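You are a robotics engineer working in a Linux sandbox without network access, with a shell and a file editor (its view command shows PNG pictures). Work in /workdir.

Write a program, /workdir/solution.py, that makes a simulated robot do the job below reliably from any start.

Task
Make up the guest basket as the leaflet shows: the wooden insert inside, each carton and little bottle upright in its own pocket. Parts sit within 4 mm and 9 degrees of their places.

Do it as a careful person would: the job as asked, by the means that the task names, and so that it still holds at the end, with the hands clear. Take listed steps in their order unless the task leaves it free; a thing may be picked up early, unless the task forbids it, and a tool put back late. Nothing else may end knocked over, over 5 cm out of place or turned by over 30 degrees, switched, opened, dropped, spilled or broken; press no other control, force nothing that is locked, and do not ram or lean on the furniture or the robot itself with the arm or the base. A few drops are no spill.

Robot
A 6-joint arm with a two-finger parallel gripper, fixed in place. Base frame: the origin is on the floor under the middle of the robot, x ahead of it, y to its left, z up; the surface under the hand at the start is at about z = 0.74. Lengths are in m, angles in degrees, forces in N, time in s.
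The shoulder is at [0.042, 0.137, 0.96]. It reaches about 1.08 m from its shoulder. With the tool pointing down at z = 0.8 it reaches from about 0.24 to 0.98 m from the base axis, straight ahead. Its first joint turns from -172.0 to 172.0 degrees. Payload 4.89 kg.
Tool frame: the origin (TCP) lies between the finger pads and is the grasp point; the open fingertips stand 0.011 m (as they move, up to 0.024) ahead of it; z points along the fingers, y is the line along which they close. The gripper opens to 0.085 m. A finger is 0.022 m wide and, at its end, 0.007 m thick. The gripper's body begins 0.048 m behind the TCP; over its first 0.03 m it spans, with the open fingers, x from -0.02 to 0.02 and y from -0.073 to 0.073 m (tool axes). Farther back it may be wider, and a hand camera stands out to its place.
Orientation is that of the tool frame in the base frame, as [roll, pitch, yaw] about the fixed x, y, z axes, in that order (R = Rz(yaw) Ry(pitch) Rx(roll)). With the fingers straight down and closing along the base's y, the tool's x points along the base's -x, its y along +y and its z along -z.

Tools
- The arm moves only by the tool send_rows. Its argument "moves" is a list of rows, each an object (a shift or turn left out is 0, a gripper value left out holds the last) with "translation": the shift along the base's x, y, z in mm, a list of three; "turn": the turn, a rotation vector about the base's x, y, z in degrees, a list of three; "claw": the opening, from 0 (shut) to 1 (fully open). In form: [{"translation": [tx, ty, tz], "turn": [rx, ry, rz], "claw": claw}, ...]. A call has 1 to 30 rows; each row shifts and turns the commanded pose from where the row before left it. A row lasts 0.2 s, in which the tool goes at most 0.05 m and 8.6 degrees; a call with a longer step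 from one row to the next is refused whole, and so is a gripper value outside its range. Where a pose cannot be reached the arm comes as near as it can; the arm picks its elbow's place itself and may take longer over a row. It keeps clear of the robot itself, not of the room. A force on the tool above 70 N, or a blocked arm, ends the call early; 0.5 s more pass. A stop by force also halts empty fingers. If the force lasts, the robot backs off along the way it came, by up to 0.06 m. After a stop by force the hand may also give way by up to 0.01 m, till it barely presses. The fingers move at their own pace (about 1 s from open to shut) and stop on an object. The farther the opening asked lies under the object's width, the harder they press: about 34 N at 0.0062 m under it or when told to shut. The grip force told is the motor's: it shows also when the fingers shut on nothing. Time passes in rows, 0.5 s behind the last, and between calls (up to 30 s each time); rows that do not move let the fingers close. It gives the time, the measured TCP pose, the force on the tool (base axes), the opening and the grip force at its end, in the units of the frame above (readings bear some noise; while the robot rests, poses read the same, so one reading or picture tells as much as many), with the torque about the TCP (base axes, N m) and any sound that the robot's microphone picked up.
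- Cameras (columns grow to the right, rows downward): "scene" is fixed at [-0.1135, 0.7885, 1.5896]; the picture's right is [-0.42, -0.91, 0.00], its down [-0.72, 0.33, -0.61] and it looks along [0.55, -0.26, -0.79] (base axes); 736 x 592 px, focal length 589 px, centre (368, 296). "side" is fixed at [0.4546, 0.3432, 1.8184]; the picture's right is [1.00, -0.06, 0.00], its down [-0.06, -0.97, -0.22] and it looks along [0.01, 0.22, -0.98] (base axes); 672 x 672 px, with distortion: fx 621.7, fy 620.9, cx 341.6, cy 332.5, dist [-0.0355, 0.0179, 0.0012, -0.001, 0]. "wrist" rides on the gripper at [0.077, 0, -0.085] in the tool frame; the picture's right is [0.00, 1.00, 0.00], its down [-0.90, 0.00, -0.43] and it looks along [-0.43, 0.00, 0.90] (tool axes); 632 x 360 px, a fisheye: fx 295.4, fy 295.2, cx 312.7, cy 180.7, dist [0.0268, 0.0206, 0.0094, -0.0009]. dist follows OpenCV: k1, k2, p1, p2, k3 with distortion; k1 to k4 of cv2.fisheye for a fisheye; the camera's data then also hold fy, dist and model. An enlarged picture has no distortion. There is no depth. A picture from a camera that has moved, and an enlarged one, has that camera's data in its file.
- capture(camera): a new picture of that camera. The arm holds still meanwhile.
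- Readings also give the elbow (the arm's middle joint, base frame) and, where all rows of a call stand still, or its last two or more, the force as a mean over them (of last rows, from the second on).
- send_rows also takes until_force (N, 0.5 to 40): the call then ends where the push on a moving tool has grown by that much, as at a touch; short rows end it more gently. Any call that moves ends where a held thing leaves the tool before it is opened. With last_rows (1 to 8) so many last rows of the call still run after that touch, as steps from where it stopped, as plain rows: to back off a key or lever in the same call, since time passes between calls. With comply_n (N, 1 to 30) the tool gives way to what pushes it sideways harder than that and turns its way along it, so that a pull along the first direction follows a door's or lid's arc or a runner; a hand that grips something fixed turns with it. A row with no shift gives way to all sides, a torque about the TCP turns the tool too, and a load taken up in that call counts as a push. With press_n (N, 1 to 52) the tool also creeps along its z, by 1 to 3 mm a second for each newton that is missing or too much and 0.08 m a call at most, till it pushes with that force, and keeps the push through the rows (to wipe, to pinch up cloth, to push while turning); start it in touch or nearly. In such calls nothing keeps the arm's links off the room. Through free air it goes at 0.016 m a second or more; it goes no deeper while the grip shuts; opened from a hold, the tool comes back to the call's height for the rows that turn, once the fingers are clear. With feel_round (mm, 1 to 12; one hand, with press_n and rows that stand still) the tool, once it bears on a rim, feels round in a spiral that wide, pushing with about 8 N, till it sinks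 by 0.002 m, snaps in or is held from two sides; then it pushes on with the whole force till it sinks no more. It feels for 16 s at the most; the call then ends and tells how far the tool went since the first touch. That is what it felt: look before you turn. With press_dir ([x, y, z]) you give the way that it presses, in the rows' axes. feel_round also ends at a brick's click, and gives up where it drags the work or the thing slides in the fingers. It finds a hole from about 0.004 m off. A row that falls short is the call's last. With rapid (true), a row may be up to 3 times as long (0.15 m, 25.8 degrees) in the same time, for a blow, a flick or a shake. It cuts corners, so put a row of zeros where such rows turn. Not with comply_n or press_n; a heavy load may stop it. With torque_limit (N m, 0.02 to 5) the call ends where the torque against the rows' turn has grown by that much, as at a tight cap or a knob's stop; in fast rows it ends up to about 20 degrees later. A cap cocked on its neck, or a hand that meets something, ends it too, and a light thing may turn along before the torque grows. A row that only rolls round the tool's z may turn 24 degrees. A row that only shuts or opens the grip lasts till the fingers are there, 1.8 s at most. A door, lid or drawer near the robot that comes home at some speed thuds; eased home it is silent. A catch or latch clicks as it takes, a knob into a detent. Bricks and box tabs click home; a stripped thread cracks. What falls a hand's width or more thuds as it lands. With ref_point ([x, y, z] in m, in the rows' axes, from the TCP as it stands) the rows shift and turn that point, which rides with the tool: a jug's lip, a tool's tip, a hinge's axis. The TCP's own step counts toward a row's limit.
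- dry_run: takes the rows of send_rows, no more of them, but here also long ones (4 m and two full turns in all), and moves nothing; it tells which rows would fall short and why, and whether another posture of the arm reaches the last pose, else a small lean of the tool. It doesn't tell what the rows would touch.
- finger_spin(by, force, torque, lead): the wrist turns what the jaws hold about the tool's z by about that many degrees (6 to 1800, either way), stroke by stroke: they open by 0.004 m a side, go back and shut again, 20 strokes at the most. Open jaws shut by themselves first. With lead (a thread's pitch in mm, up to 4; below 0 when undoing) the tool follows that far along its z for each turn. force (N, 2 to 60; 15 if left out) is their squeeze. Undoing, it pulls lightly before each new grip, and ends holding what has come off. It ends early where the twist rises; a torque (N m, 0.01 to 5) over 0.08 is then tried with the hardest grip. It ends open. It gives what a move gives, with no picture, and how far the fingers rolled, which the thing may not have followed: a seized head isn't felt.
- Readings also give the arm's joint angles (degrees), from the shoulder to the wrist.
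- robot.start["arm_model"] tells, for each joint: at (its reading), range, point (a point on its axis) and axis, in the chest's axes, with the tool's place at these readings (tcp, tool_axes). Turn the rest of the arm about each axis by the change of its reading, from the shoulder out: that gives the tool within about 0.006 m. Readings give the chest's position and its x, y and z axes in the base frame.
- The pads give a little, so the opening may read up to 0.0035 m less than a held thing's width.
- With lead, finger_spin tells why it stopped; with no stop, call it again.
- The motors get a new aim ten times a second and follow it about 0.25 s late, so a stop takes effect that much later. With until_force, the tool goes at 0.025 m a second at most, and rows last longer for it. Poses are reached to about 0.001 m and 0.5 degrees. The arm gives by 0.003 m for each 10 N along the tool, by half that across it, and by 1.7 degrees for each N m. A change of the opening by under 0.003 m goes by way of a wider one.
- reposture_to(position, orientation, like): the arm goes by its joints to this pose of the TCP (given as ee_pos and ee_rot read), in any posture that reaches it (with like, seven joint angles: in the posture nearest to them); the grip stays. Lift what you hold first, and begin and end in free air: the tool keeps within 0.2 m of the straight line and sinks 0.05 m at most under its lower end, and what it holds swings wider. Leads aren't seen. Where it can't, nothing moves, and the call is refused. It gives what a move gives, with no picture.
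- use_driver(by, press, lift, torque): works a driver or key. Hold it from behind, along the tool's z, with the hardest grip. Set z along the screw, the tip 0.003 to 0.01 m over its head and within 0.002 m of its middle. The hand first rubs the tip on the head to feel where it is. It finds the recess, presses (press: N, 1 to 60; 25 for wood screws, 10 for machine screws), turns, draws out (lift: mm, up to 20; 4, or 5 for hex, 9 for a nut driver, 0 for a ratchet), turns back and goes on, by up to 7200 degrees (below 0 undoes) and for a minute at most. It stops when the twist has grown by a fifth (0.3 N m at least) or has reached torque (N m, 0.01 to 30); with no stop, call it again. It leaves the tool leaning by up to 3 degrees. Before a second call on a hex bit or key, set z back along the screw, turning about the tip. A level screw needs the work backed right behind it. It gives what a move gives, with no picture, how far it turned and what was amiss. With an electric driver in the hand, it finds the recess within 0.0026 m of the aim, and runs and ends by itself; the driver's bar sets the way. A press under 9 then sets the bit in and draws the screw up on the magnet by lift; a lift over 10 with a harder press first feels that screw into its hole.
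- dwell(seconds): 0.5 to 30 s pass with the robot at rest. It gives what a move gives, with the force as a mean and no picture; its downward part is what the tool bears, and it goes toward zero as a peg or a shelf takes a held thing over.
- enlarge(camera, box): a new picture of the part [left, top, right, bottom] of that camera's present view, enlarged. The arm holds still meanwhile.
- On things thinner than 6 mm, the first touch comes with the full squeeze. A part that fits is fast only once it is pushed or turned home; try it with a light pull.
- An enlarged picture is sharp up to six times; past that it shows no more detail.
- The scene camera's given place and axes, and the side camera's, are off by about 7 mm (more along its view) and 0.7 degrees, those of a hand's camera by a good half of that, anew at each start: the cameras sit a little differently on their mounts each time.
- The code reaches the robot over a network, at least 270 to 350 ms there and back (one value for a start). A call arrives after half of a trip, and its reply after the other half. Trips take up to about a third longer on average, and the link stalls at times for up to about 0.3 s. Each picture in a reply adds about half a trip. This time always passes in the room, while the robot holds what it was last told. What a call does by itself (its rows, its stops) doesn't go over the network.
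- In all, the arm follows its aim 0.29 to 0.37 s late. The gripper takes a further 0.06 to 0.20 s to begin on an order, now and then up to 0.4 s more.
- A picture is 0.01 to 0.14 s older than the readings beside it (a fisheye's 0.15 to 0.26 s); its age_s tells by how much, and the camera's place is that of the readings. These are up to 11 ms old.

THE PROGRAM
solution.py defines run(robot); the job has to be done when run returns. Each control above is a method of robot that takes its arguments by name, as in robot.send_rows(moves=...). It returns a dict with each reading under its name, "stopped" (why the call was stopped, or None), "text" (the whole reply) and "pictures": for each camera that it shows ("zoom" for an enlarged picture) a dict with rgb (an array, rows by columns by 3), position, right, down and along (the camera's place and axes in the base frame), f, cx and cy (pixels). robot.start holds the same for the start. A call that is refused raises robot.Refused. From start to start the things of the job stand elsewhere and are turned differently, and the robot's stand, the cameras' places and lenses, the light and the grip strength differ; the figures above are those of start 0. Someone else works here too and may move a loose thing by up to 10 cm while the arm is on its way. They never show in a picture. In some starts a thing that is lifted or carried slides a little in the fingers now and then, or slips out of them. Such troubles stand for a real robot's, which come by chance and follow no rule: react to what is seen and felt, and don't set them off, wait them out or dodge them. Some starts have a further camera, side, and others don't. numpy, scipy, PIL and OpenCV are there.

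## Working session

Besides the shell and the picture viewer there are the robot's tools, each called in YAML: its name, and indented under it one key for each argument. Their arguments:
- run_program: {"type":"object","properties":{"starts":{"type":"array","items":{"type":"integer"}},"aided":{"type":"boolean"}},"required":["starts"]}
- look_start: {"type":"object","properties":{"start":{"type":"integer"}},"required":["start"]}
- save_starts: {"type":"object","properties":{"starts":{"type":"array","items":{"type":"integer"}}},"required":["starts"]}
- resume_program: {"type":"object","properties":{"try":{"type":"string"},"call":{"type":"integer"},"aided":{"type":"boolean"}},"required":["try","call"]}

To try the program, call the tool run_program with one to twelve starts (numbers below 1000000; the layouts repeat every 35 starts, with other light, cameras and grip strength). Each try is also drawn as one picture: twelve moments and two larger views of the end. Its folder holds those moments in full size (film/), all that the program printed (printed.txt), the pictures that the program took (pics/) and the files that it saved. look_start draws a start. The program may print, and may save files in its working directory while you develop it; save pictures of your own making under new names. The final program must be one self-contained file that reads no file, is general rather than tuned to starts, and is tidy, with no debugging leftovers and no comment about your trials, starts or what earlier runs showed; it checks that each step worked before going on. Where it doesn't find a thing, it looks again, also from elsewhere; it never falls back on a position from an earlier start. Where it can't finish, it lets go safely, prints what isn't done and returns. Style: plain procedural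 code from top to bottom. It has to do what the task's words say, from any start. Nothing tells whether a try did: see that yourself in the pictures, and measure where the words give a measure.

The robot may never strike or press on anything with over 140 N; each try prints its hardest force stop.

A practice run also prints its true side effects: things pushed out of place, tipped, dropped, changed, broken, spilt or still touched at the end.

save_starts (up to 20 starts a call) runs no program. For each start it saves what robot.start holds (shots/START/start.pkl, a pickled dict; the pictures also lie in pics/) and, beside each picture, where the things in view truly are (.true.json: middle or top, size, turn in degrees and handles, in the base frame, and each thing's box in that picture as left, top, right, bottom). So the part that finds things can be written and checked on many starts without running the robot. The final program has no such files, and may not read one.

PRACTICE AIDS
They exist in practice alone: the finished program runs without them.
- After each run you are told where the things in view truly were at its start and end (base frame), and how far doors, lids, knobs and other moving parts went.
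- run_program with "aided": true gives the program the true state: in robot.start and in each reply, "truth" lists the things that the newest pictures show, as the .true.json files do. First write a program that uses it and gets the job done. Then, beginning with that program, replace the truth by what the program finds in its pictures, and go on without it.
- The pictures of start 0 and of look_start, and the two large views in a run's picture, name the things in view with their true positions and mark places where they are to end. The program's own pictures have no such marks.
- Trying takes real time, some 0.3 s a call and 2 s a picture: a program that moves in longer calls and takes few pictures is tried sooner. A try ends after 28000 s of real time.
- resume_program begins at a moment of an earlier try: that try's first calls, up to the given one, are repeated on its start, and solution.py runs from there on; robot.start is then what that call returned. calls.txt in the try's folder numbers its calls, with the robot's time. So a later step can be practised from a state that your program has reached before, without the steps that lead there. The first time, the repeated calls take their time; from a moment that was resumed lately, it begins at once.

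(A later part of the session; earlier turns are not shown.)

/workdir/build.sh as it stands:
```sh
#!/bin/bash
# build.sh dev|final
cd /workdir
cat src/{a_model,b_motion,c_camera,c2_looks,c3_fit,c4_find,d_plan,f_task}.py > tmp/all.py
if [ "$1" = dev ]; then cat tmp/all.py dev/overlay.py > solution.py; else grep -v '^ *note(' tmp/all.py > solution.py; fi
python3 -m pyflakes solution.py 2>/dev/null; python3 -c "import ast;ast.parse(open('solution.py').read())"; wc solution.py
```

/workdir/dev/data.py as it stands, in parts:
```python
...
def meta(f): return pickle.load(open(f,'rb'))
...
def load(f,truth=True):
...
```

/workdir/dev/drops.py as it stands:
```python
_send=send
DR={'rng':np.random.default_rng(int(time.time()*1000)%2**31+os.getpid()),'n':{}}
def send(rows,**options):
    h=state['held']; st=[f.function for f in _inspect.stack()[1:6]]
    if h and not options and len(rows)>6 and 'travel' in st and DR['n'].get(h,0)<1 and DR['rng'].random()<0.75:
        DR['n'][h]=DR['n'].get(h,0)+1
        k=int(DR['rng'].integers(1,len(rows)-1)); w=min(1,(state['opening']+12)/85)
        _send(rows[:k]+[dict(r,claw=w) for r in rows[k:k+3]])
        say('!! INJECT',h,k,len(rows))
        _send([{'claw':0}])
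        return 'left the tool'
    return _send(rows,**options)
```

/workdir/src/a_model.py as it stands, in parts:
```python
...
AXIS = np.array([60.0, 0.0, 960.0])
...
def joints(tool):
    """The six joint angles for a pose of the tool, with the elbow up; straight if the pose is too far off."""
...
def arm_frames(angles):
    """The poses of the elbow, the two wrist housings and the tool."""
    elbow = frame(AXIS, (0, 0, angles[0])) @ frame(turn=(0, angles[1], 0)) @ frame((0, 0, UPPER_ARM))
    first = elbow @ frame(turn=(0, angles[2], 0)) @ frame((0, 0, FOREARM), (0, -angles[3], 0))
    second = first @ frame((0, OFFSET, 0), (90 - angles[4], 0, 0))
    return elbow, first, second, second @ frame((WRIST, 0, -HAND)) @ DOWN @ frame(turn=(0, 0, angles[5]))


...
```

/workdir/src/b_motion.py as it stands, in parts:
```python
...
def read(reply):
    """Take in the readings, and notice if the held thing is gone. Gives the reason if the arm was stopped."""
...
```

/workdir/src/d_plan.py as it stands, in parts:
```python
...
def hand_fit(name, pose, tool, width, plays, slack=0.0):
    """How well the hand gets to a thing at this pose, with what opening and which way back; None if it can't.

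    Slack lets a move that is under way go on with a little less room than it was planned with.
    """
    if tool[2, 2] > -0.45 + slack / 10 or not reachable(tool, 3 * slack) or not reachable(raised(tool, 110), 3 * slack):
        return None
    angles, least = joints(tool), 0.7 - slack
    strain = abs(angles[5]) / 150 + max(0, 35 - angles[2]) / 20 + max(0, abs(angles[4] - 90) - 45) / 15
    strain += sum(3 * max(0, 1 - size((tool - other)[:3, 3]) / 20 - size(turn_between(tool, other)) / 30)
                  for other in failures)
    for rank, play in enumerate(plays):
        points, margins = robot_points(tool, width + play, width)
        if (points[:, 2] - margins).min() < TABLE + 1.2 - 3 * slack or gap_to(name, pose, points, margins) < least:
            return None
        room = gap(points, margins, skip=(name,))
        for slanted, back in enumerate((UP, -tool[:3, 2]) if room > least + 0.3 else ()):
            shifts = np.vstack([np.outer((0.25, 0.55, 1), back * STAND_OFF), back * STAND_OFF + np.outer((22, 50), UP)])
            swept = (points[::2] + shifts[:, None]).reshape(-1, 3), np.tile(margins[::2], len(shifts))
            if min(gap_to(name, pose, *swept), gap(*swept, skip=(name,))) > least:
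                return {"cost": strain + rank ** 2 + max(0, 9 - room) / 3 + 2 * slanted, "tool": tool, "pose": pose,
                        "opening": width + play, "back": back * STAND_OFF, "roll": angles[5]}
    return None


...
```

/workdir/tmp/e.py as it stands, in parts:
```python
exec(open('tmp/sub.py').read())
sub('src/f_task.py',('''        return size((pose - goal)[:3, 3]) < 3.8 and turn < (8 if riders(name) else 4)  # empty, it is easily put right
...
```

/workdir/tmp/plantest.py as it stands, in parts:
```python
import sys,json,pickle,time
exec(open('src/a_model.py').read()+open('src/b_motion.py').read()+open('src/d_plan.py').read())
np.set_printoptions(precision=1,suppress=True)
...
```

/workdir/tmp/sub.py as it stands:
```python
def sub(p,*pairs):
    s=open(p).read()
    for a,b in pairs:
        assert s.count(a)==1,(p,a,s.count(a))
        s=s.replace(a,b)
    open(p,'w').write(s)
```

```bash
cd /workdir && awk '$0 ~ /^\[ *(22[0-9]|23[0-9]|25[0-9]|28[0-9]|29[0-9]|30[0-9]|31[0-9]|32[0-9]|33[0-9])\./' runs/037_start27/log.txt | sed 's/  */ /g' | cut -c1-220; sed -n '105,112p' runs/037_start27/calls.txt | cut -c1-600; cat dev/overlay.py | head -60
```

```text
[220.2 103 41] grip shampoo r 0.88 sh 0.76 (0.88) change 0.2mm 0.0deg err [-0.6 -0.2 0.7] tilt 0.3/0 <measure_held #47
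[220.2 103 42] lower shampoo 102.25 0.6 0
[228.2 107 42] grip shampoo r 0.89 sh 0.76 (0.89) change 0.3mm 0.1deg err [-0.5 -0.6 0.8] tilt 0.2/0 <measure_held #49
[228.2 107 42] lower shampoo 11.32 0.24 0
[232.5 109 42] down [ 0.1 -0. 11.4] False
[234.0 112 43] grip shampoo r 0.89 sh 0.76 (0.89) change 0.2mm 0.0deg err [-0.2 -0.8 0.4] tilt 0.2/0 <measure_held #51
[234.0 112 43] !! SHOW shampoo
[255.2 122 44] grip shampoo r 0.89 sh 0.76 (0.89) change 0.2mm 0.0deg err [-0.6 -0.5 0.5] tilt 0.0/0 <measure_held #57
[255.2 122 44] lower shampoo 10.98 0.04 1
[259.4 124 44] down [-0.1 0.3 8.8] False
[282.0 137 47] grip shampoo r 0.91 sh 0.76 (0.91) change 0.2mm 0.0deg err [-0.7 -0.3 0.5] tilt 0.2/0 <measure_held #65
[282.0 137 47] lower shampoo 10.04 0.24 2
[286.4 139 47] down [1.2 1. 6.8] False
[288.0 142 47] grip shampoo r 0.87 sh 0.76 (0.87) change 0.2mm 0.0deg err [-0.4 -0.6 -0.1] tilt 0.2/0 <measure_held #67
[288.0 142 47] !! SHOW shampoo
[294.8 145 48] grip shampoo r 0.92 sh 0.78 (0.92) change 0.3mm 0.1deg err [-0.8 0.6 0.7] tilt 0.3/0 <show_held #69
[294.8 145 48] shown at [429.1 397.3 909.9]
[294.8 145 48] lower shampoo 112.2 201.39 3
[299.8 146 48] STOP stopped in row 13: the held thing left the tool; the commanded pose is now the measured one [0.1, 0.3, 0.4]
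[299.8 146 48] !! DROPPED shampoo [321.8 450.4 906.4]
[299.8 146 48] HEARD thud
[299.8 146 48] !! TRAVEL failed in lower [251.5 457.4 899.6]
[299.8 146 48] next shampoo True 2.5
[302.5 147 48] !! TRAVEL failed in look [ 251.6 324. 1045.7]
[310.0 152 49] observe shampoo r 0.83 sh 1.00 err [-0.1 -0.8 0.1] tilt 90.0/90 <search #72
[310.0 152 49] next shampoo True 3.0
[310.0 152 60] plan shampoo STOP [280.8 451.4 752.1] cost 7.1 tilt 4 w 55.0 68.0 at [ 0.1 16.8 27.5] back [ 0. 0. 30.]
[326.1 155 61] observe shampoo r 0.84 sh 1.00 change 0.6mm 0.1deg err [-0.1 -0.2 0.1] tilt 90.0/90 <take #74
[331.3 158 61] observe shampoo r 0.81 sh 1.00 change 0.6mm 0.3deg err [-0.7 -0.3 0.1] tilt 90.0/90 <take #76
[339.6 161 61] take shampoo True opening 54.6
[339.6 161 64] lower shampoo 28.94 168.41 0
105 228.2 s send_rows
106 228.6 s enlarge
107 229.2 s enlarge
108 231.1 s send_rows
109 232.5 s send_rows
110 234.0 s send_rows
111 234.4 s enlarge
112 235.0 s enlarge


import pickle, time, inspect as _inspect, os
np.set_printoptions(precision=1, suppress=True, linewidth=220)
NAMES={'guest basket':'basket','wooden insert':'insert','guest soap carton':'soap','shower cap carton':'shower cap','dental kit carton':'dental kit','comb carton':'comb','guest shampoo miniature':'shampoo','guest conditioner miniature':'conditioner','guest bath gel miniature':'bath gel','guest lotion miniature':'lotion','leaflet':'leaflet'}
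LOG={'n':0,'clock':0,'truth':{},'t0':time.process_time(),'force':0,'calls':0}
def say(*a): print('[%5.1f %3d %3.0f]'%(LOG['clock'],LOG['calls'],time.process_time()-LOG['t0']),*[round(float(x),2) if isinstance(x,float) else x for x in a],file=open('log.txt','a'))
def _err(n,p):
    t=LOG['truth'].get(n)
    if t is None or p is None or n=='leaflet': return ''
    c=moved(p,(0,0,33)) if n=='insert' else moved(p,(0,0,44)) if n=='basket' else middle(n,p)
    d=c-np.array(t['centre'])*1000; e=lean(p)-t['tilt']
    return 'err %s tilt %.1f/%d%s'%(d,lean(p),t['tilt'],' <<<<<' if size(d)>2.5 or abs(e)>3 else '')
def note(k,*a):
    if k in('observe','grip','snug'):
        n,o,b=a; extra=''
        if k in('grip','snug'): x=inverse(state['tool']@state['grips'][-1])@b['pose']; extra='change %.1fmm %.1fdeg'%(size(middle(n,x)-middle(n,np.eye(4))),size(turn_between(np.eye(4),x)))
        elif n in world and 'pose' in b: extra='change %.1fmm %.1fdeg'%mismatch(n,world[n],b['pose'])
        say('  ',k,n,'r %.2f'%b['rating'],'sh %.2f'%b.get('share',0),'(%.2f)'%o[0]['rating'] if k=='grip' else '',extra,_err(n,b.get('pose')),'<'+_inspect.stack()[2].function,'#%d'%(LOG['n']-1))
    elif k=='plan':
        p=a[0]; say('plan',*((p['name'],'home' if p['homeward'] else 'STOP %s'%p['goal'][:3,3],'cost %.1f tilt %.0f'%(p['cost'],lean(p['tool'],DOWN)),'w',p['width'],p['opening'],'at',p['grasp'][:3,3],'back',p['back']) if p else ('NONE',)))
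    else: say(k,*a)
def _truth(reply):
    for t in reply.get('truth') or []:
        n=NAMES[t['name']]; c=np.array(t['centre'])*1000; LOG['truth'][n]=t
        if n==state.get('held'):
            rel=moved(inverse(state['tool']),c); old=LOG.get('rel')
            if old is not None and old[0]==n and size(rel-old[1])>2.2: say('!! SLID',n,rel-old[1])
            LOG['rel']=(n,rel); LOG.pop(n,None)
        else:
            if n in LOG and size(c-LOG[n])>2.5: say('!! MOVED',n,c-LOG[n],'tilt',t['tilt'],'hand at',state['tool'][:3,3]-LOG[n])
            LOG[n]=c
    if not state.get('held'): LOG.pop('rel',None)
_read=read
def read(reply):
    LOG['clock']=reply['clock']; LOG['calls']+=reply is not state['robot'].start; h=state['held']; s=_read(reply)
    if s and 'as was asked' not in s: say('STOP',s,reply['force'])
    if h and not state['held']: say('!! DROPPED',h,state['tool'][:3,3])
    _truth(reply)
    if 'heard:' in reply['text']: say('HEARD',reply['text'].split('heard:')[1][:40].split('\n')[0])
    LOG['last']=reply
    if LOG['calls']>1100: raise RuntimeError('dev cap')
    return s
def enlarged(source,box):
    reply=state["robot"].enlarge(camera=source, box=[int(value) for value in box]); LOG['calls']+=1; _truth(reply)
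    return make_view(source, reply["pictures"]["zoom"])
_make_view=make_view
def make_view(source,p):
    d={k:p[k] for k in p if k!='rgb'}; d.update(source=source,tool=state['tool'],opening=state['opening'],held=state['held'],grip=state.get('grip'),world=dict(world),truth=dict(LOG['truth']),clock=LOG['clock'],mounts=dict(state['mounts']),casts={k:list(v) for k,v in state['casts'].items()},ground=state.get('ground'),width=state.get('width'),tag=[f.function for f in _inspect.stack()[2:6]])
    pickle.dump(d,open('v%03d.pkl'%LOG['n'],'wb')); cv2.imwrite('v%03d.png'%LOG['n'],p['rgb'][:,:,::-1]); LOG['n']+=1
    return _make_view(source,p)
_travel=travel
def travel(*a):
    ok=_travel(*a)
    if not ok: say('!! TRAVEL failed in',_inspect.stack()[1].function,a[0][:3,3])
    return ok
_plan_next=plan_next
def plan_next(*a):
    p=_plan_next(*a)
    if not p: say('plan NONE')
```

```bash
cd /workdir && cat > tmp/r8.py <<'EOF'
exec(open('dev/data.py').read())
for i in (47,49,51,57,59,65,67):
    d=meta(f'runs/037_start27/v{i:03d}.pkl'); T=d['tool']; print(i,T[:3,3],T[:3,2],joints(T), arm_frames(joints(T))[1][:3,3], arm_frames(joints(T))[2][:3,3])
EOF
python3 tmp/r8.py; grep -h -E "TRAVEL failed" runs/03[4-7]*/log.txt | grep -v "in lower" | sed 's/  */ /g' | cut -d']' -f2- | head -40; grep -H -E " down .*False" runs/03[0-7]*/log.txt | sed 's/  */ /g' | awk '$(NF-1)+0>3 || $(NF-2)+0>3'
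```

```text
47 [251.6 456.7 899.5] [ 0.54  0.68 -0.49] [ 51.38  31.18 149.33 241.01  89.68  -0.01] [195.15 169.2  931.63] [ 90.45 252.83 931.63]
49 [251.8 457.3 808.5] [ 0.54  0.68 -0.49] [ 51.42  53.49 145.   258.89  89.7    0.06] [195.51 169.85 841.08] [ 90.76 253.42 841.08]
51 [252.  457.1 818.1] [ 0.54  0.68 -0.49] [ 51.36  51.34 145.68 257.42  89.65   0.03] [195.58 169.57 850.68] [ 90.91 253.25 850.68]
57 [251.7 457.6 808.3] [ 0.54  0.68 -0.5 ] [ 51.43  53.42 144.98 258.7   89.67  -0.13] [195.63 170.09 841.34] [ 90.86 253.63 841.34]
59 [251.8 457.7 816.9] [ 0.54  0.68 -0.5 ] [ 51.43  51.47 145.56 257.33  89.66  -0.13] [195.72 170.19 849.94] [ 90.96 253.73 849.94]
65 [251.6 457.9 807.4] [ 0.54  0.68 -0.5 ] [ 51.69  53.56 144.82 258.68  90.12  -0.1 ] [195.34 171.32 840.44] [ 90.19 254.39 840.44]
67 [252.7 458.5 813.9] [ 0.54  0.68 -0.5 ] [ 51.59  52.04 145.15 257.49  90.03  -0.15] [196.21 171.79 846.94] [ 91.22 255.04 846.94]
 !! TRAVEL failed in look [ 366. 687.5 1045.7]
 !! TRAVEL failed in look [ 328.8 627.6 1045.7]
 !! TRAVEL failed in look [ 568. 401.6 1045.7]
 !! TRAVEL failed in look [ 368.9 603.2 1075.4]
 !! TRAVEL failed in set_aside [ 129.6 681.9 1051.2]
 !! TRAVEL failed in set_aside [ 219.6 771.9 1051.2]
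 !! TRAVEL failed in set_aside [ 279.6 831.9 1051.2]
 !! TRAVEL failed in set_aside [ 159.6 831.9 1051.2]
 !! TRAVEL failed in set_aside [ 129.6 591.9 1051.2]
 !! TRAVEL failed in look [ 214.1 744.3 1075.4]
 !! TRAVEL failed in take [581.7 606.3 985.2]
 !! TRAVEL failed in look [ 251.6 324. 1045.7]
 !! TRAVEL failed in look [ 335.3 599. 1045.7]
runs/037_start27/log.txt:[232.5 109 42] down [ 0.1 -0. 11.4] False
runs/037_start27/log.txt:[259.4 124 44] down [-0.1 0.3 8.8] False
runs/037_start27/log.txt:[286.4 139 47] down [1.2 1. 6.8] False
```

```bash
cd /workdir && python3 - <<'EOF'
import pickle,glob
s=pickle.load(open(sorted(glob.glob('shots/*/start.pkl'))[0],'rb'))
m=s['arm_model']
print(m if not isinstance(m,dict) else '\n'.join(f'{k}: {v}' for k,v in m.items()))
EOF
cat > tmp/r9.py <<'EOF'
exec(open('dev/data.py').read())
A=[]
for f in glob.glob('runs/03[3-7]*/v*.pkl'):
    d=meta(f)
    if d['source']=='wrist': A.append(np.r_[joints(d['tool']),arm_frames(joints(d['tool']))[1][:3,3]-AXIS])
A=np.array(A); print(len(A)); r=np.hypot(A[:,6],A[:,7])
print(np.percentile(A,[0,0.1,1,99,99.9,100],axis=0))
o=np.argsort(-A[:,2])[:14]; print(np.c_[A[o],r[o]])
o=np.argsort(-A[:,3])[:14]; print(np.c_[A[o],r[o]])
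EOF
python3 tmp/r9.py
```

```text
at: [7.38, 9.23, 0.0, 94.93, 104.15, 89.99, 7.39]
range: [[-170.0, 170.0], [-95.0, 112.0], [0.0, 0.0], [2.0, 164.0], [-66.0, 273.0], [-170.0, 170.0], [-175.0, 175.0]]
point: [[0.06, 0.0, 0.0], [0.0423, 0.1369, 0.0], [0.0423, 0.1369, 0.0], [0.1267, 0.0157, 0.4195], [0.5036, 0.0645, 0.3236], [0.4873, 0.1905, 0.3236], [0.5865, 0.2033, 0.2236]]
axis: [[0.0, 0.0, 1.0], [-0.1285, 0.9917, 0.0], [0.0, 0.0, 0.0], [-0.1285, 0.9917, 0.0], [0.1285, -0.9917, 0.0], [-0.9917, -0.1285, 0.0001], [-0.0001, 0.0001, -1.0]]
slides: [False, False, False, False, False, False, False]
tcp: [0.5865, 0.2034, 0.0816]
tool_axes: [[-1.0, 0.0002, 0.0001], [0.0002, 1.0, 0.0001], [-0.0001, 0.0001, -1.0]]
2907
[[ -63.82  -15.43    0.     16.66   30.03 -169.57 -135.21 -447.23 -127.52]
 [ -62.37   -9.86    0.     17.92   30.17 -169.34  -65.51 -365.86 -126.49]
 [ -24.21   -4.98    6.7    33.31   39.47 -147.9    68.76 -206.59  -67.99]
 [  82.82   74.39  133.92  218.    147.72  138.81  728.19  749.57  469.48]
 [  97.64   81.78  149.25  257.6   149.95  149.49  761.72  786.76  470.8 ]
 [ 100.36   83.95  149.53  258.89  150.31  160.62  767.14  789.71  471.56]]
[[  49.71   29.23  149.53  223.63   88.23   -1.98  139.72  164.78  -21.04  216.04]
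 [  51.38   31.18  149.33  241.01   89.68   -0.01  135.15  169.2   -28.37  216.55]
 [  51.46   30.43  149.27  239.6    89.76   -0.37  135.41  169.99  -25.55  217.33]
 [  51.66   31.08  149.25  240.73   90.09   -0.12  134.73  170.33  -28.02  217.17]
 [  50.21   12.36  148.68  205.93   89.03   -1.27  139.75  167.78   44.44  218.36]
 [  50.31   10.66  148.29  203.83   88.82   -1.48  140.13  168.84   51.84  219.42]
 [  52.12   32.59  146.18  235.91  112.82   14.12  145.72  187.33  -33.81  237.34]
 [  52.04   33.37  145.98  236.52  112.74   14.12  146.5   187.81  -37.03  238.19]
 [  51.36   51.34  145.68  257.42   89.65    0.03  135.58  169.57 -109.32  217.11]
 [   9.63   23.05  145.6   210.49  108.67 -160.42  240.14   40.73    6.72  243.57]
 [  51.43   51.47  145.56  257.33   89.66   -0.13  135.72  170.19 -110.06  217.68]
 [  51.59   52.04  145.15  257.49   90.03   -0.15  136.21  171.79 -113.06  219.24]
 [  51.42   53.49  145.    258.89   89.7     0.06  135.51  169.85 -118.92  217.28]
 [  51.43   53.42  144.98  258.7    89.67   -0.13  135.63  170.09 -118.66  217.55]]
[[  51.42   53.49  145.    258.89   89.7     0.06  135.51  169.85 -118.92  217.28]
 [  51.43   53.42  144.98  258.7    89.67   -0.13  135.63  170.09 -118.66  217.55]
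 [  51.69   53.56  144.82  258.68   90.12   -0.1   135.34  171.32 -119.56  218.33]
 [  51.59   52.04  145.15  257.49   90.03   -0.15  136.21  171.79 -113.06  219.24]
 [  51.36   51.34  145.68  257.42   89.65    0.03  135.58  169.57 -109.32  217.11]
 [  51.43   51.47  145.56  257.33   89.66   -0.13  135.72  170.19 -110.06  217.68]
 [  52.02   53.75  141.73  252.54  112.71   14.1   146.53  187.7  -126.46  238.12]
 [   9.84   51.45  132.75  242.34   72.33  -10.68  299.19   51.91 -126.1   303.66]
 [  51.38   31.18  149.33  241.01   89.68   -0.01  135.15  169.2   -28.37  216.55]
 [  51.66   31.08  149.25  240.73   90.09   -0.12  134.73  170.33  -28.02  217.17]
 [  51.46   30.43  149.27  239.6    89.76   -0.37  135.41  169.99  -25.55  217.33]
 [  52.04   33.37  145.98  236.52  112.74   14.12  146.5   187.81  -37.03  238.19]
 [  52.12   32.59  146.18  235.91  112.82   14.12  145.72  187.33  -33.81  237.34]
 [  49.67   51.88  121.91  232.53   75.13   -8.79  243.87  287.21 -127.32  376.78]]
```

```bash
cd /workdir && cat > tmp/r9.py <<'EOF'
exec(open('dev/data.py').read())
for f in sorted(glob.glob('runs/03[3-7]*/v*.pkl')):
    d=meta(f)
    if d['source']=='wrist' and joints(d['tool'])[2]<9: print(f,d['tool'][:3,3],d['tool'][:3,2],joints(d['tool']),d['tag'][:3],d['held'])
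EOF
python3 tmp/r9.py | cut -c1-200 | head -50
```

```text
runs/036_start19/v093.pkl [245.6 661.1 797.4] [ 0.15 -0.85 -0.5 ] [ 71.43  83.95   6.38  33.82 114.26 -15.15] ['wrist_view', 'both_views', 'measure_held'] lotion
runs/036_start19/v095.pkl [244.4 660.7 826.9] [ 0.15 -0.85 -0.5 ] [ 71.52  83.47   3.03  30.1  114.26 -15.15] ['wrist_view', 'both_views', 'measure_held'] lotion
runs/036_start19/v097.pkl [245.2 659.8 840.9] [ 0.15 -0.85 -0.51] [ 71.42  83.92   0.    27.62 114.23 -15.19] ['wrist_view', 'both_views', 'measure_held'] lotion
runs/036_start19/v099.pkl [244.8 657.9 865.3] [ 0.15 -0.85 -0.51] [ 71.41  81.61   1.11  26.77 114.26 -15.34] ['wrist_view', 'both_views', 'measure_held'] lotion
runs/036_start19/v101.pkl [244.1 654.6 894.4] [ 0.15 -0.84 -0.51] [ 71.42  80.04   0.    24.37 114.39 -15.44] ['wrist_view', 'both_views', 'measure_held'] lotion
runs/036_start19/v103.pkl [243.8 653.3 904. ] [ 0.16 -0.84 -0.51] [ 71.47  79.36   0.    23.75 114.59 -15.6 ] ['wrist_view', 'both_views', 'measure_held'] lotion
runs/036_start19/v105.pkl [243.6 652.2 913.8] [ 0.16 -0.84 -0.52] [ 71.47  78.18   0.93  23.74 114.63 -15.69] ['wrist_view', 'both_views', 'measure_held'] lotion
runs/036_start19/v107.pkl [243.6 652.2 913.8] [ 0.16 -0.84 -0.52] [ 71.47  78.18   0.93  23.74 114.63 -15.69] ['wrist_view', 'both_views', 'measure_held'] lotion
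runs/036_start19/v109.pkl [243.7 650.7 922.7] [ 0.16 -0.84 -0.52] [ 71.43  77.97   0.    22.72 114.64 -15.77] ['wrist_view', 'both_views', 'measure_held'] lotion
runs/036_start19/v111.pkl [243.7 650.7 922.7] [ 0.16 -0.84 -0.52] [ 71.43  77.97   0.    22.72 114.64 -15.77] ['wrist_view', 'both_views', 'measure_held'] lotion
runs/036_start19/v113.pkl [243.4 649.1 937.3] [ 0.16 -0.84 -0.53] [ 71.41  75.68   2.4   23.4  114.66 -15.85] ['wrist_view', 'both_views', 'measure_held'] lotion
runs/036_start19/v115.pkl [242.9 647.2 947.3] [ 0.16 -0.83 -0.53] [ 71.4   75.4    1.46  22.28 114.64 -15.9 ] ['wrist_view', 'both_views', 'measure_held'] lotion
runs/036_start19/v117.pkl [242.8 646.2 951.5] [ 0.16 -0.83 -0.53] [ 71.38  75.27   1.09  21.79 114.65 -15.91] ['wrist_view', 'both_views', 'measure_held'] lotion
runs/036_start19/v119.pkl [243.  644.7 961.4] [ 0.17 -0.83 -0.53] [ 71.46  73.7    2.85  22.23 115.07 -16.24] ['wrist_view', 'both_views', 'measure_held'] lotion
runs/036_start19/v121.pkl [243.1 644.7 961.3] [ 0.17 -0.83 -0.53] [ 71.46  73.67   2.92  22.27 115.07 -16.24] ['wrist_view', 'both_views', 'measure_held'] lotion
runs/036_start19/v123.pkl [242.9 643.5 970.8] [ 0.17 -0.83 -0.53] [ 71.42  73.16   2.4   21.69 115.03 -16.28] ['wrist_view', 'both_views', 'measure_held'] lotion
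runs/036_start19/v125.pkl [242.4 640.6 981.4] [ 0.17 -0.83 -0.54] [ 71.39  71.78   3.61  21.64 115.03 -16.34] ['wrist_view', 'both_views', 'measure_held'] lotion
runs/036_start19/v127.pkl [242.3 640.6 981.3] [ 0.17 -0.83 -0.54] [ 71.39  71.7    3.79  21.74 115.03 -16.34] ['wrist_view', 'both_views', 'measure_held'] lotion
runs/036_start19/v129.pkl [241.6 639.4 990.7] [ 0.17 -0.83 -0.54] [ 71.44  72.81   0.    19.31 115.11 -16.47] ['wrist_view', 'both_views', 'measure_held'] lotion
runs/036_start19/v131.pkl [241.6 639.4 990.7] [ 0.17 -0.83 -0.54] [ 71.44  72.81   0.    19.31 115.11 -16.47] ['wrist_view', 'both_views', 'measure_held'] lotion
runs/036_start19/v133.pkl [ 242.6  636.9 1000.2] [ 0.17 -0.82 -0.54] [ 71.33  71.54   1.13  19.44 115.23 -16.64] ['wrist_view', 'both_views', 'measure_held'] lotion
runs/036_start19/v135.pkl [ 242.   634.8 1009.3] [ 0.17 -0.82 -0.54] [ 71.34  71.04   0.71  18.76 115.27 -16.74] ['wrist_view', 'both_views', 'measure_held'] lotion
runs/036_start19/v137.pkl [ 242.   634.8 1009.2] [ 0.17 -0.82 -0.54] [ 71.34  70.79   1.24  19.04 115.27 -16.74] ['wrist_view', 'both_views', 'measure_held'] lotion
runs/036_start19/v139.pkl [ 241.6  632.6 1018.6] [ 0.17 -0.82 -0.55] [ 71.33  70.66   0.    17.92 115.32 -16.84] ['wrist_view', 'both_views', 'measure_held'] lotion
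runs/036_start19/v141.pkl [ 241.6  632.6 1018.6] [ 0.17 -0.82 -0.55] [ 71.33  70.66   0.    17.92 115.32 -16.84] ['wrist_view', 'both_views', 'measure_held'] lotion
runs/036_start19/v143.pkl [ 241.1  630.  1028.2] [ 0.18 -0.82 -0.55] [ 71.34  69.11   1.67  18.31 115.44 -16.95] ['wrist_view', 'both_views', 'measure_held'] lotion
runs/036_start19/v145.pkl [ 240.6  628.4 1037.1] [ 0.18 -0.81 -0.56] [ 71.33  68.19   2.02  18.31 115.43 -17.07] ['wrist_view', 'both_views', 'measure_held'] lotion
runs/036_start19/v147.pkl [ 240.6  628.4 1037.1] [ 0.18 -0.81 -0.56] [ 71.33  68.19   2.02  18.31 115.43 -17.07] ['wrist_view', 'both_views', 'measure_held'] lotion
runs/036_start19/v149.pkl [ 240.1  626.7 1042.6] [ 0.18 -0.81 -0.56] [ 71.32  68.75   0.    16.86 115.43 -17.07] ['wrist_view', 'both_views', 'measure_held'] lotion
runs/036_start19/v151.pkl [ 241.2  625.4 1046.9] [ 0.18 -0.81 -0.56] [ 71.31  68.43   0.    16.66 115.76 -17.36] ['wrist_view', 'both_views', 'measure_held'] lotion
```

```bash
cd /workdir && grep -n "lotion\|TRAVEL" runs/036_start19/log.txt | sed 's/  */ /g' | cut -c1-170 | awk 'NR>3' | head -28; cat > tmp/r9.py <<'EOF'
exec(open('dev/data.py').read())
for i in range(86,96):
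    d=meta(f'runs/036_start19/v{i:03d}.pkl')
    print(i,d['source'],d['tool'][:3,3],d['tool'][:3,2],joints(d['tool']),d['tag'][:3],d['held'])
print(d['world']['basket'][:3,3])
EOF
python3 tmp/r9.py | cut -c1-200
```

```text
93:[220.7 116 25] !! TRAVEL failed in lower [399.4 516.5 903.4]
124:[367.8 180 63] next lotion True 0
125:[367.8 180 63] plan lotion home cost 0.2 tilt 0 w 23.6 36.6 at [ 0. 0. 61.2] back [ 0. 0. 30.]
126:[372.3 183 63] observe lotion r 0.76 sh 1.00 change 0.2mm 0.0deg err [-0.1 -0.2 0.5] tilt 0.0/0 <take #83
127:[377.4 186 64] observe lotion r 0.68 sh 1.00 change 0.3mm 0.0deg err [-0.3 -0.1 0.5] tilt 0.0/0 <take #85
128:[385.1 189 64] take lotion True opening 23.4
129:[385.1 189 64] lower lotion 19.4 297.83 0
130:[388.3 190 64] !! SLID lotion [-36. 45.8 120.2]
132:[388.3 190 64] !! INJECT lotion 7 15
133:[389.9 191 64] !! DROPPED lotion [291.1 563.1 906.6]
134:[389.9 191 64] !! TRAVEL failed in lower [404.7 554. 903.8]
135:[389.9 191 64] next lotion True 1
136:[396.9 196 66] observe lotion r 0.83 sh 0.98 err [-0.1 0.7 0.1] tilt 90.0/90 <search #88
137:[396.9 196 66] next lotion True 1.5
138:[396.9 196 70] plan lotion home cost 3.5 tilt 60 w 23.6 36.6 at [ 0. 11.6 66. ] back [ 0. 0. 30.]
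139:[408.2 199 70] observe lotion r 0.81 sh 0.98 change 0.2mm 0.1deg err [-0.3 0.7 0.1] tilt 90.0/90 <take #90
140:[413.6 202 71] observe lotion r 0.76 sh 0.94 change 0.3mm 0.1deg err [-0. 0.9 0.1] tilt 90.0/90 <take #92
141:[421.1 205 71] take lotion True opening 23.3
142:[421.1 205 71] lower lotion 8.74 155.27 0
143:[421.1 205 71] !! TRAVEL failed in lower [404.7 544.1 907.3]
144:[423.2 208 72] grip lotion r 0.86 sh 0.69 (0.86) change 0.3mm 0.1deg err [-0.1 -0.3 -0.4] tilt 89.6/90 <measure_held #94
147:[423.2 208 72] lower lotion 37.43 154.57 1
148:[423.2 208 72] !! TRAVEL failed in lower [405.3 543.9 907.5]
151:[427.3 211 73] grip lotion r 0.93 sh 0.72 (0.93) change 0.3mm 0.0deg err [-0.1 0.3 0.1] tilt 89.5/90 <measure_held #96
154:[427.3 211 73] lower lotion 66.89 157.76 2
155:[427.3 211 73] !! TRAVEL failed in lower [407.3 542.7 907.5]
156:[431.0 214 74] grip lotion r 0.95 sh 0.72 (0.95) change 0.3mm 0.0deg err [-0.3 0.4 0.1] tilt 89.4/90 <measure_held #98
159:[431.0 214 75] lower lotion 80.77 156.28 3
86 wrist [ 257.5  484.  1075.7] [-0.03 -0.06 -1.  ] [ 53.33   4.62  94.2   95.21  90.8  -14.04] ['wrist_view', 'look', 'look_round'] None
87 wrist [ 211.9  597.  1075.7] [-0.06  0.02 -1.  ] [61.8  15.18 82.46 97.2  86.63 84.18] ['wrist_view', 'look', 'look_round'] None
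88 scene [ 211.9  597.  1075.7] [-0.06  0.02 -1.  ] [61.8  15.18 82.46 97.2  86.63 84.18] ['scene_view', 'look_round', 'search'] None
89 wrist [249.6 648.5 858.8] [ 0.15 -0.86 -0.5 ] [ 70.91  75.9   14.21  33.27 114.7  -15.27] ['wrist_view', 'both_views', 'take'] None
90 scene [249.6 648.5 858.8] [ 0.15 -0.86 -0.5 ] [ 70.91  75.9   14.21  33.27 114.7  -15.27] ['scene_view', 'both_views', 'take'] None
91 wrist [248.9 647.6 793.6] [ 0.15 -0.86 -0.5 ] [ 70.94  77.52  20.44  41.11 114.68 -15.26] ['wrist_view', 'both_views', 'take'] None
92 scene [248.9 647.6 793.6] [ 0.15 -0.86 -0.5 ] [ 70.94  77.52  20.44  41.11 114.68 -15.26] ['scene_view', 'both_views', 'take'] None
93 wrist [245.6 661.1 797.4] [ 0.15 -0.85 -0.5 ] [ 71.43  83.95   6.38  33.82 114.26 -15.15] ['wrist_view', 'both_views', 'measure_held'] lotion
94 scene [245.6 661.1 797.4] [ 0.15 -0.85 -0.5 ] [ 71.43  83.95   6.38  33.82 114.26 -15.15] ['scene_view', 'both_views', 'measure_held'] lotion
95 wrist [244.4 660.7 826.9] [ 0.15 -0.85 -0.5 ] [ 71.52  83.47   3.03  30.1  114.26 -15.15] ['wrist_view', 'both_views', 'measure_held'] lotion
[354.24 540.01 740.  ]
```

```bash
cd /workdir && export OMP_NUM_THREADS=1 OPENBLAS_NUM_THREADS=1 && cat > tmp/e1.py <<'EOF'
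exec(open('tmp/sub.py').read())
sub('src/d_plan.py',
('''    strain = abs(angles[5]) / 150 + max(0, 35 - angles[2]) / 20 + max(0, abs(angles[4] - 90) - 45) / 15
''','''    strain = abs(angles[5]) / 150 + max(0, abs(angles[4] - 90) - 45) / 15
    strain += max(0, (35 - angles[2]) / 20, (angles[2] - 125) / 6)
'''))
EOF
python3 tmp/e1.py && mkdir -p old/v13 && cp src/* old/v13/ && ./build.sh final && cp solution.py old/final_v13.py && ./build.sh dev && cat dev/drops.py >> solution.py; df -h /workdir | tail -1; du -sh runs
```

```text
 1779 11161 85520 solution.py
 1866 11522 90676 solution.py
/dev/vda        252G   26G   56G  32% /
24G	runs
```

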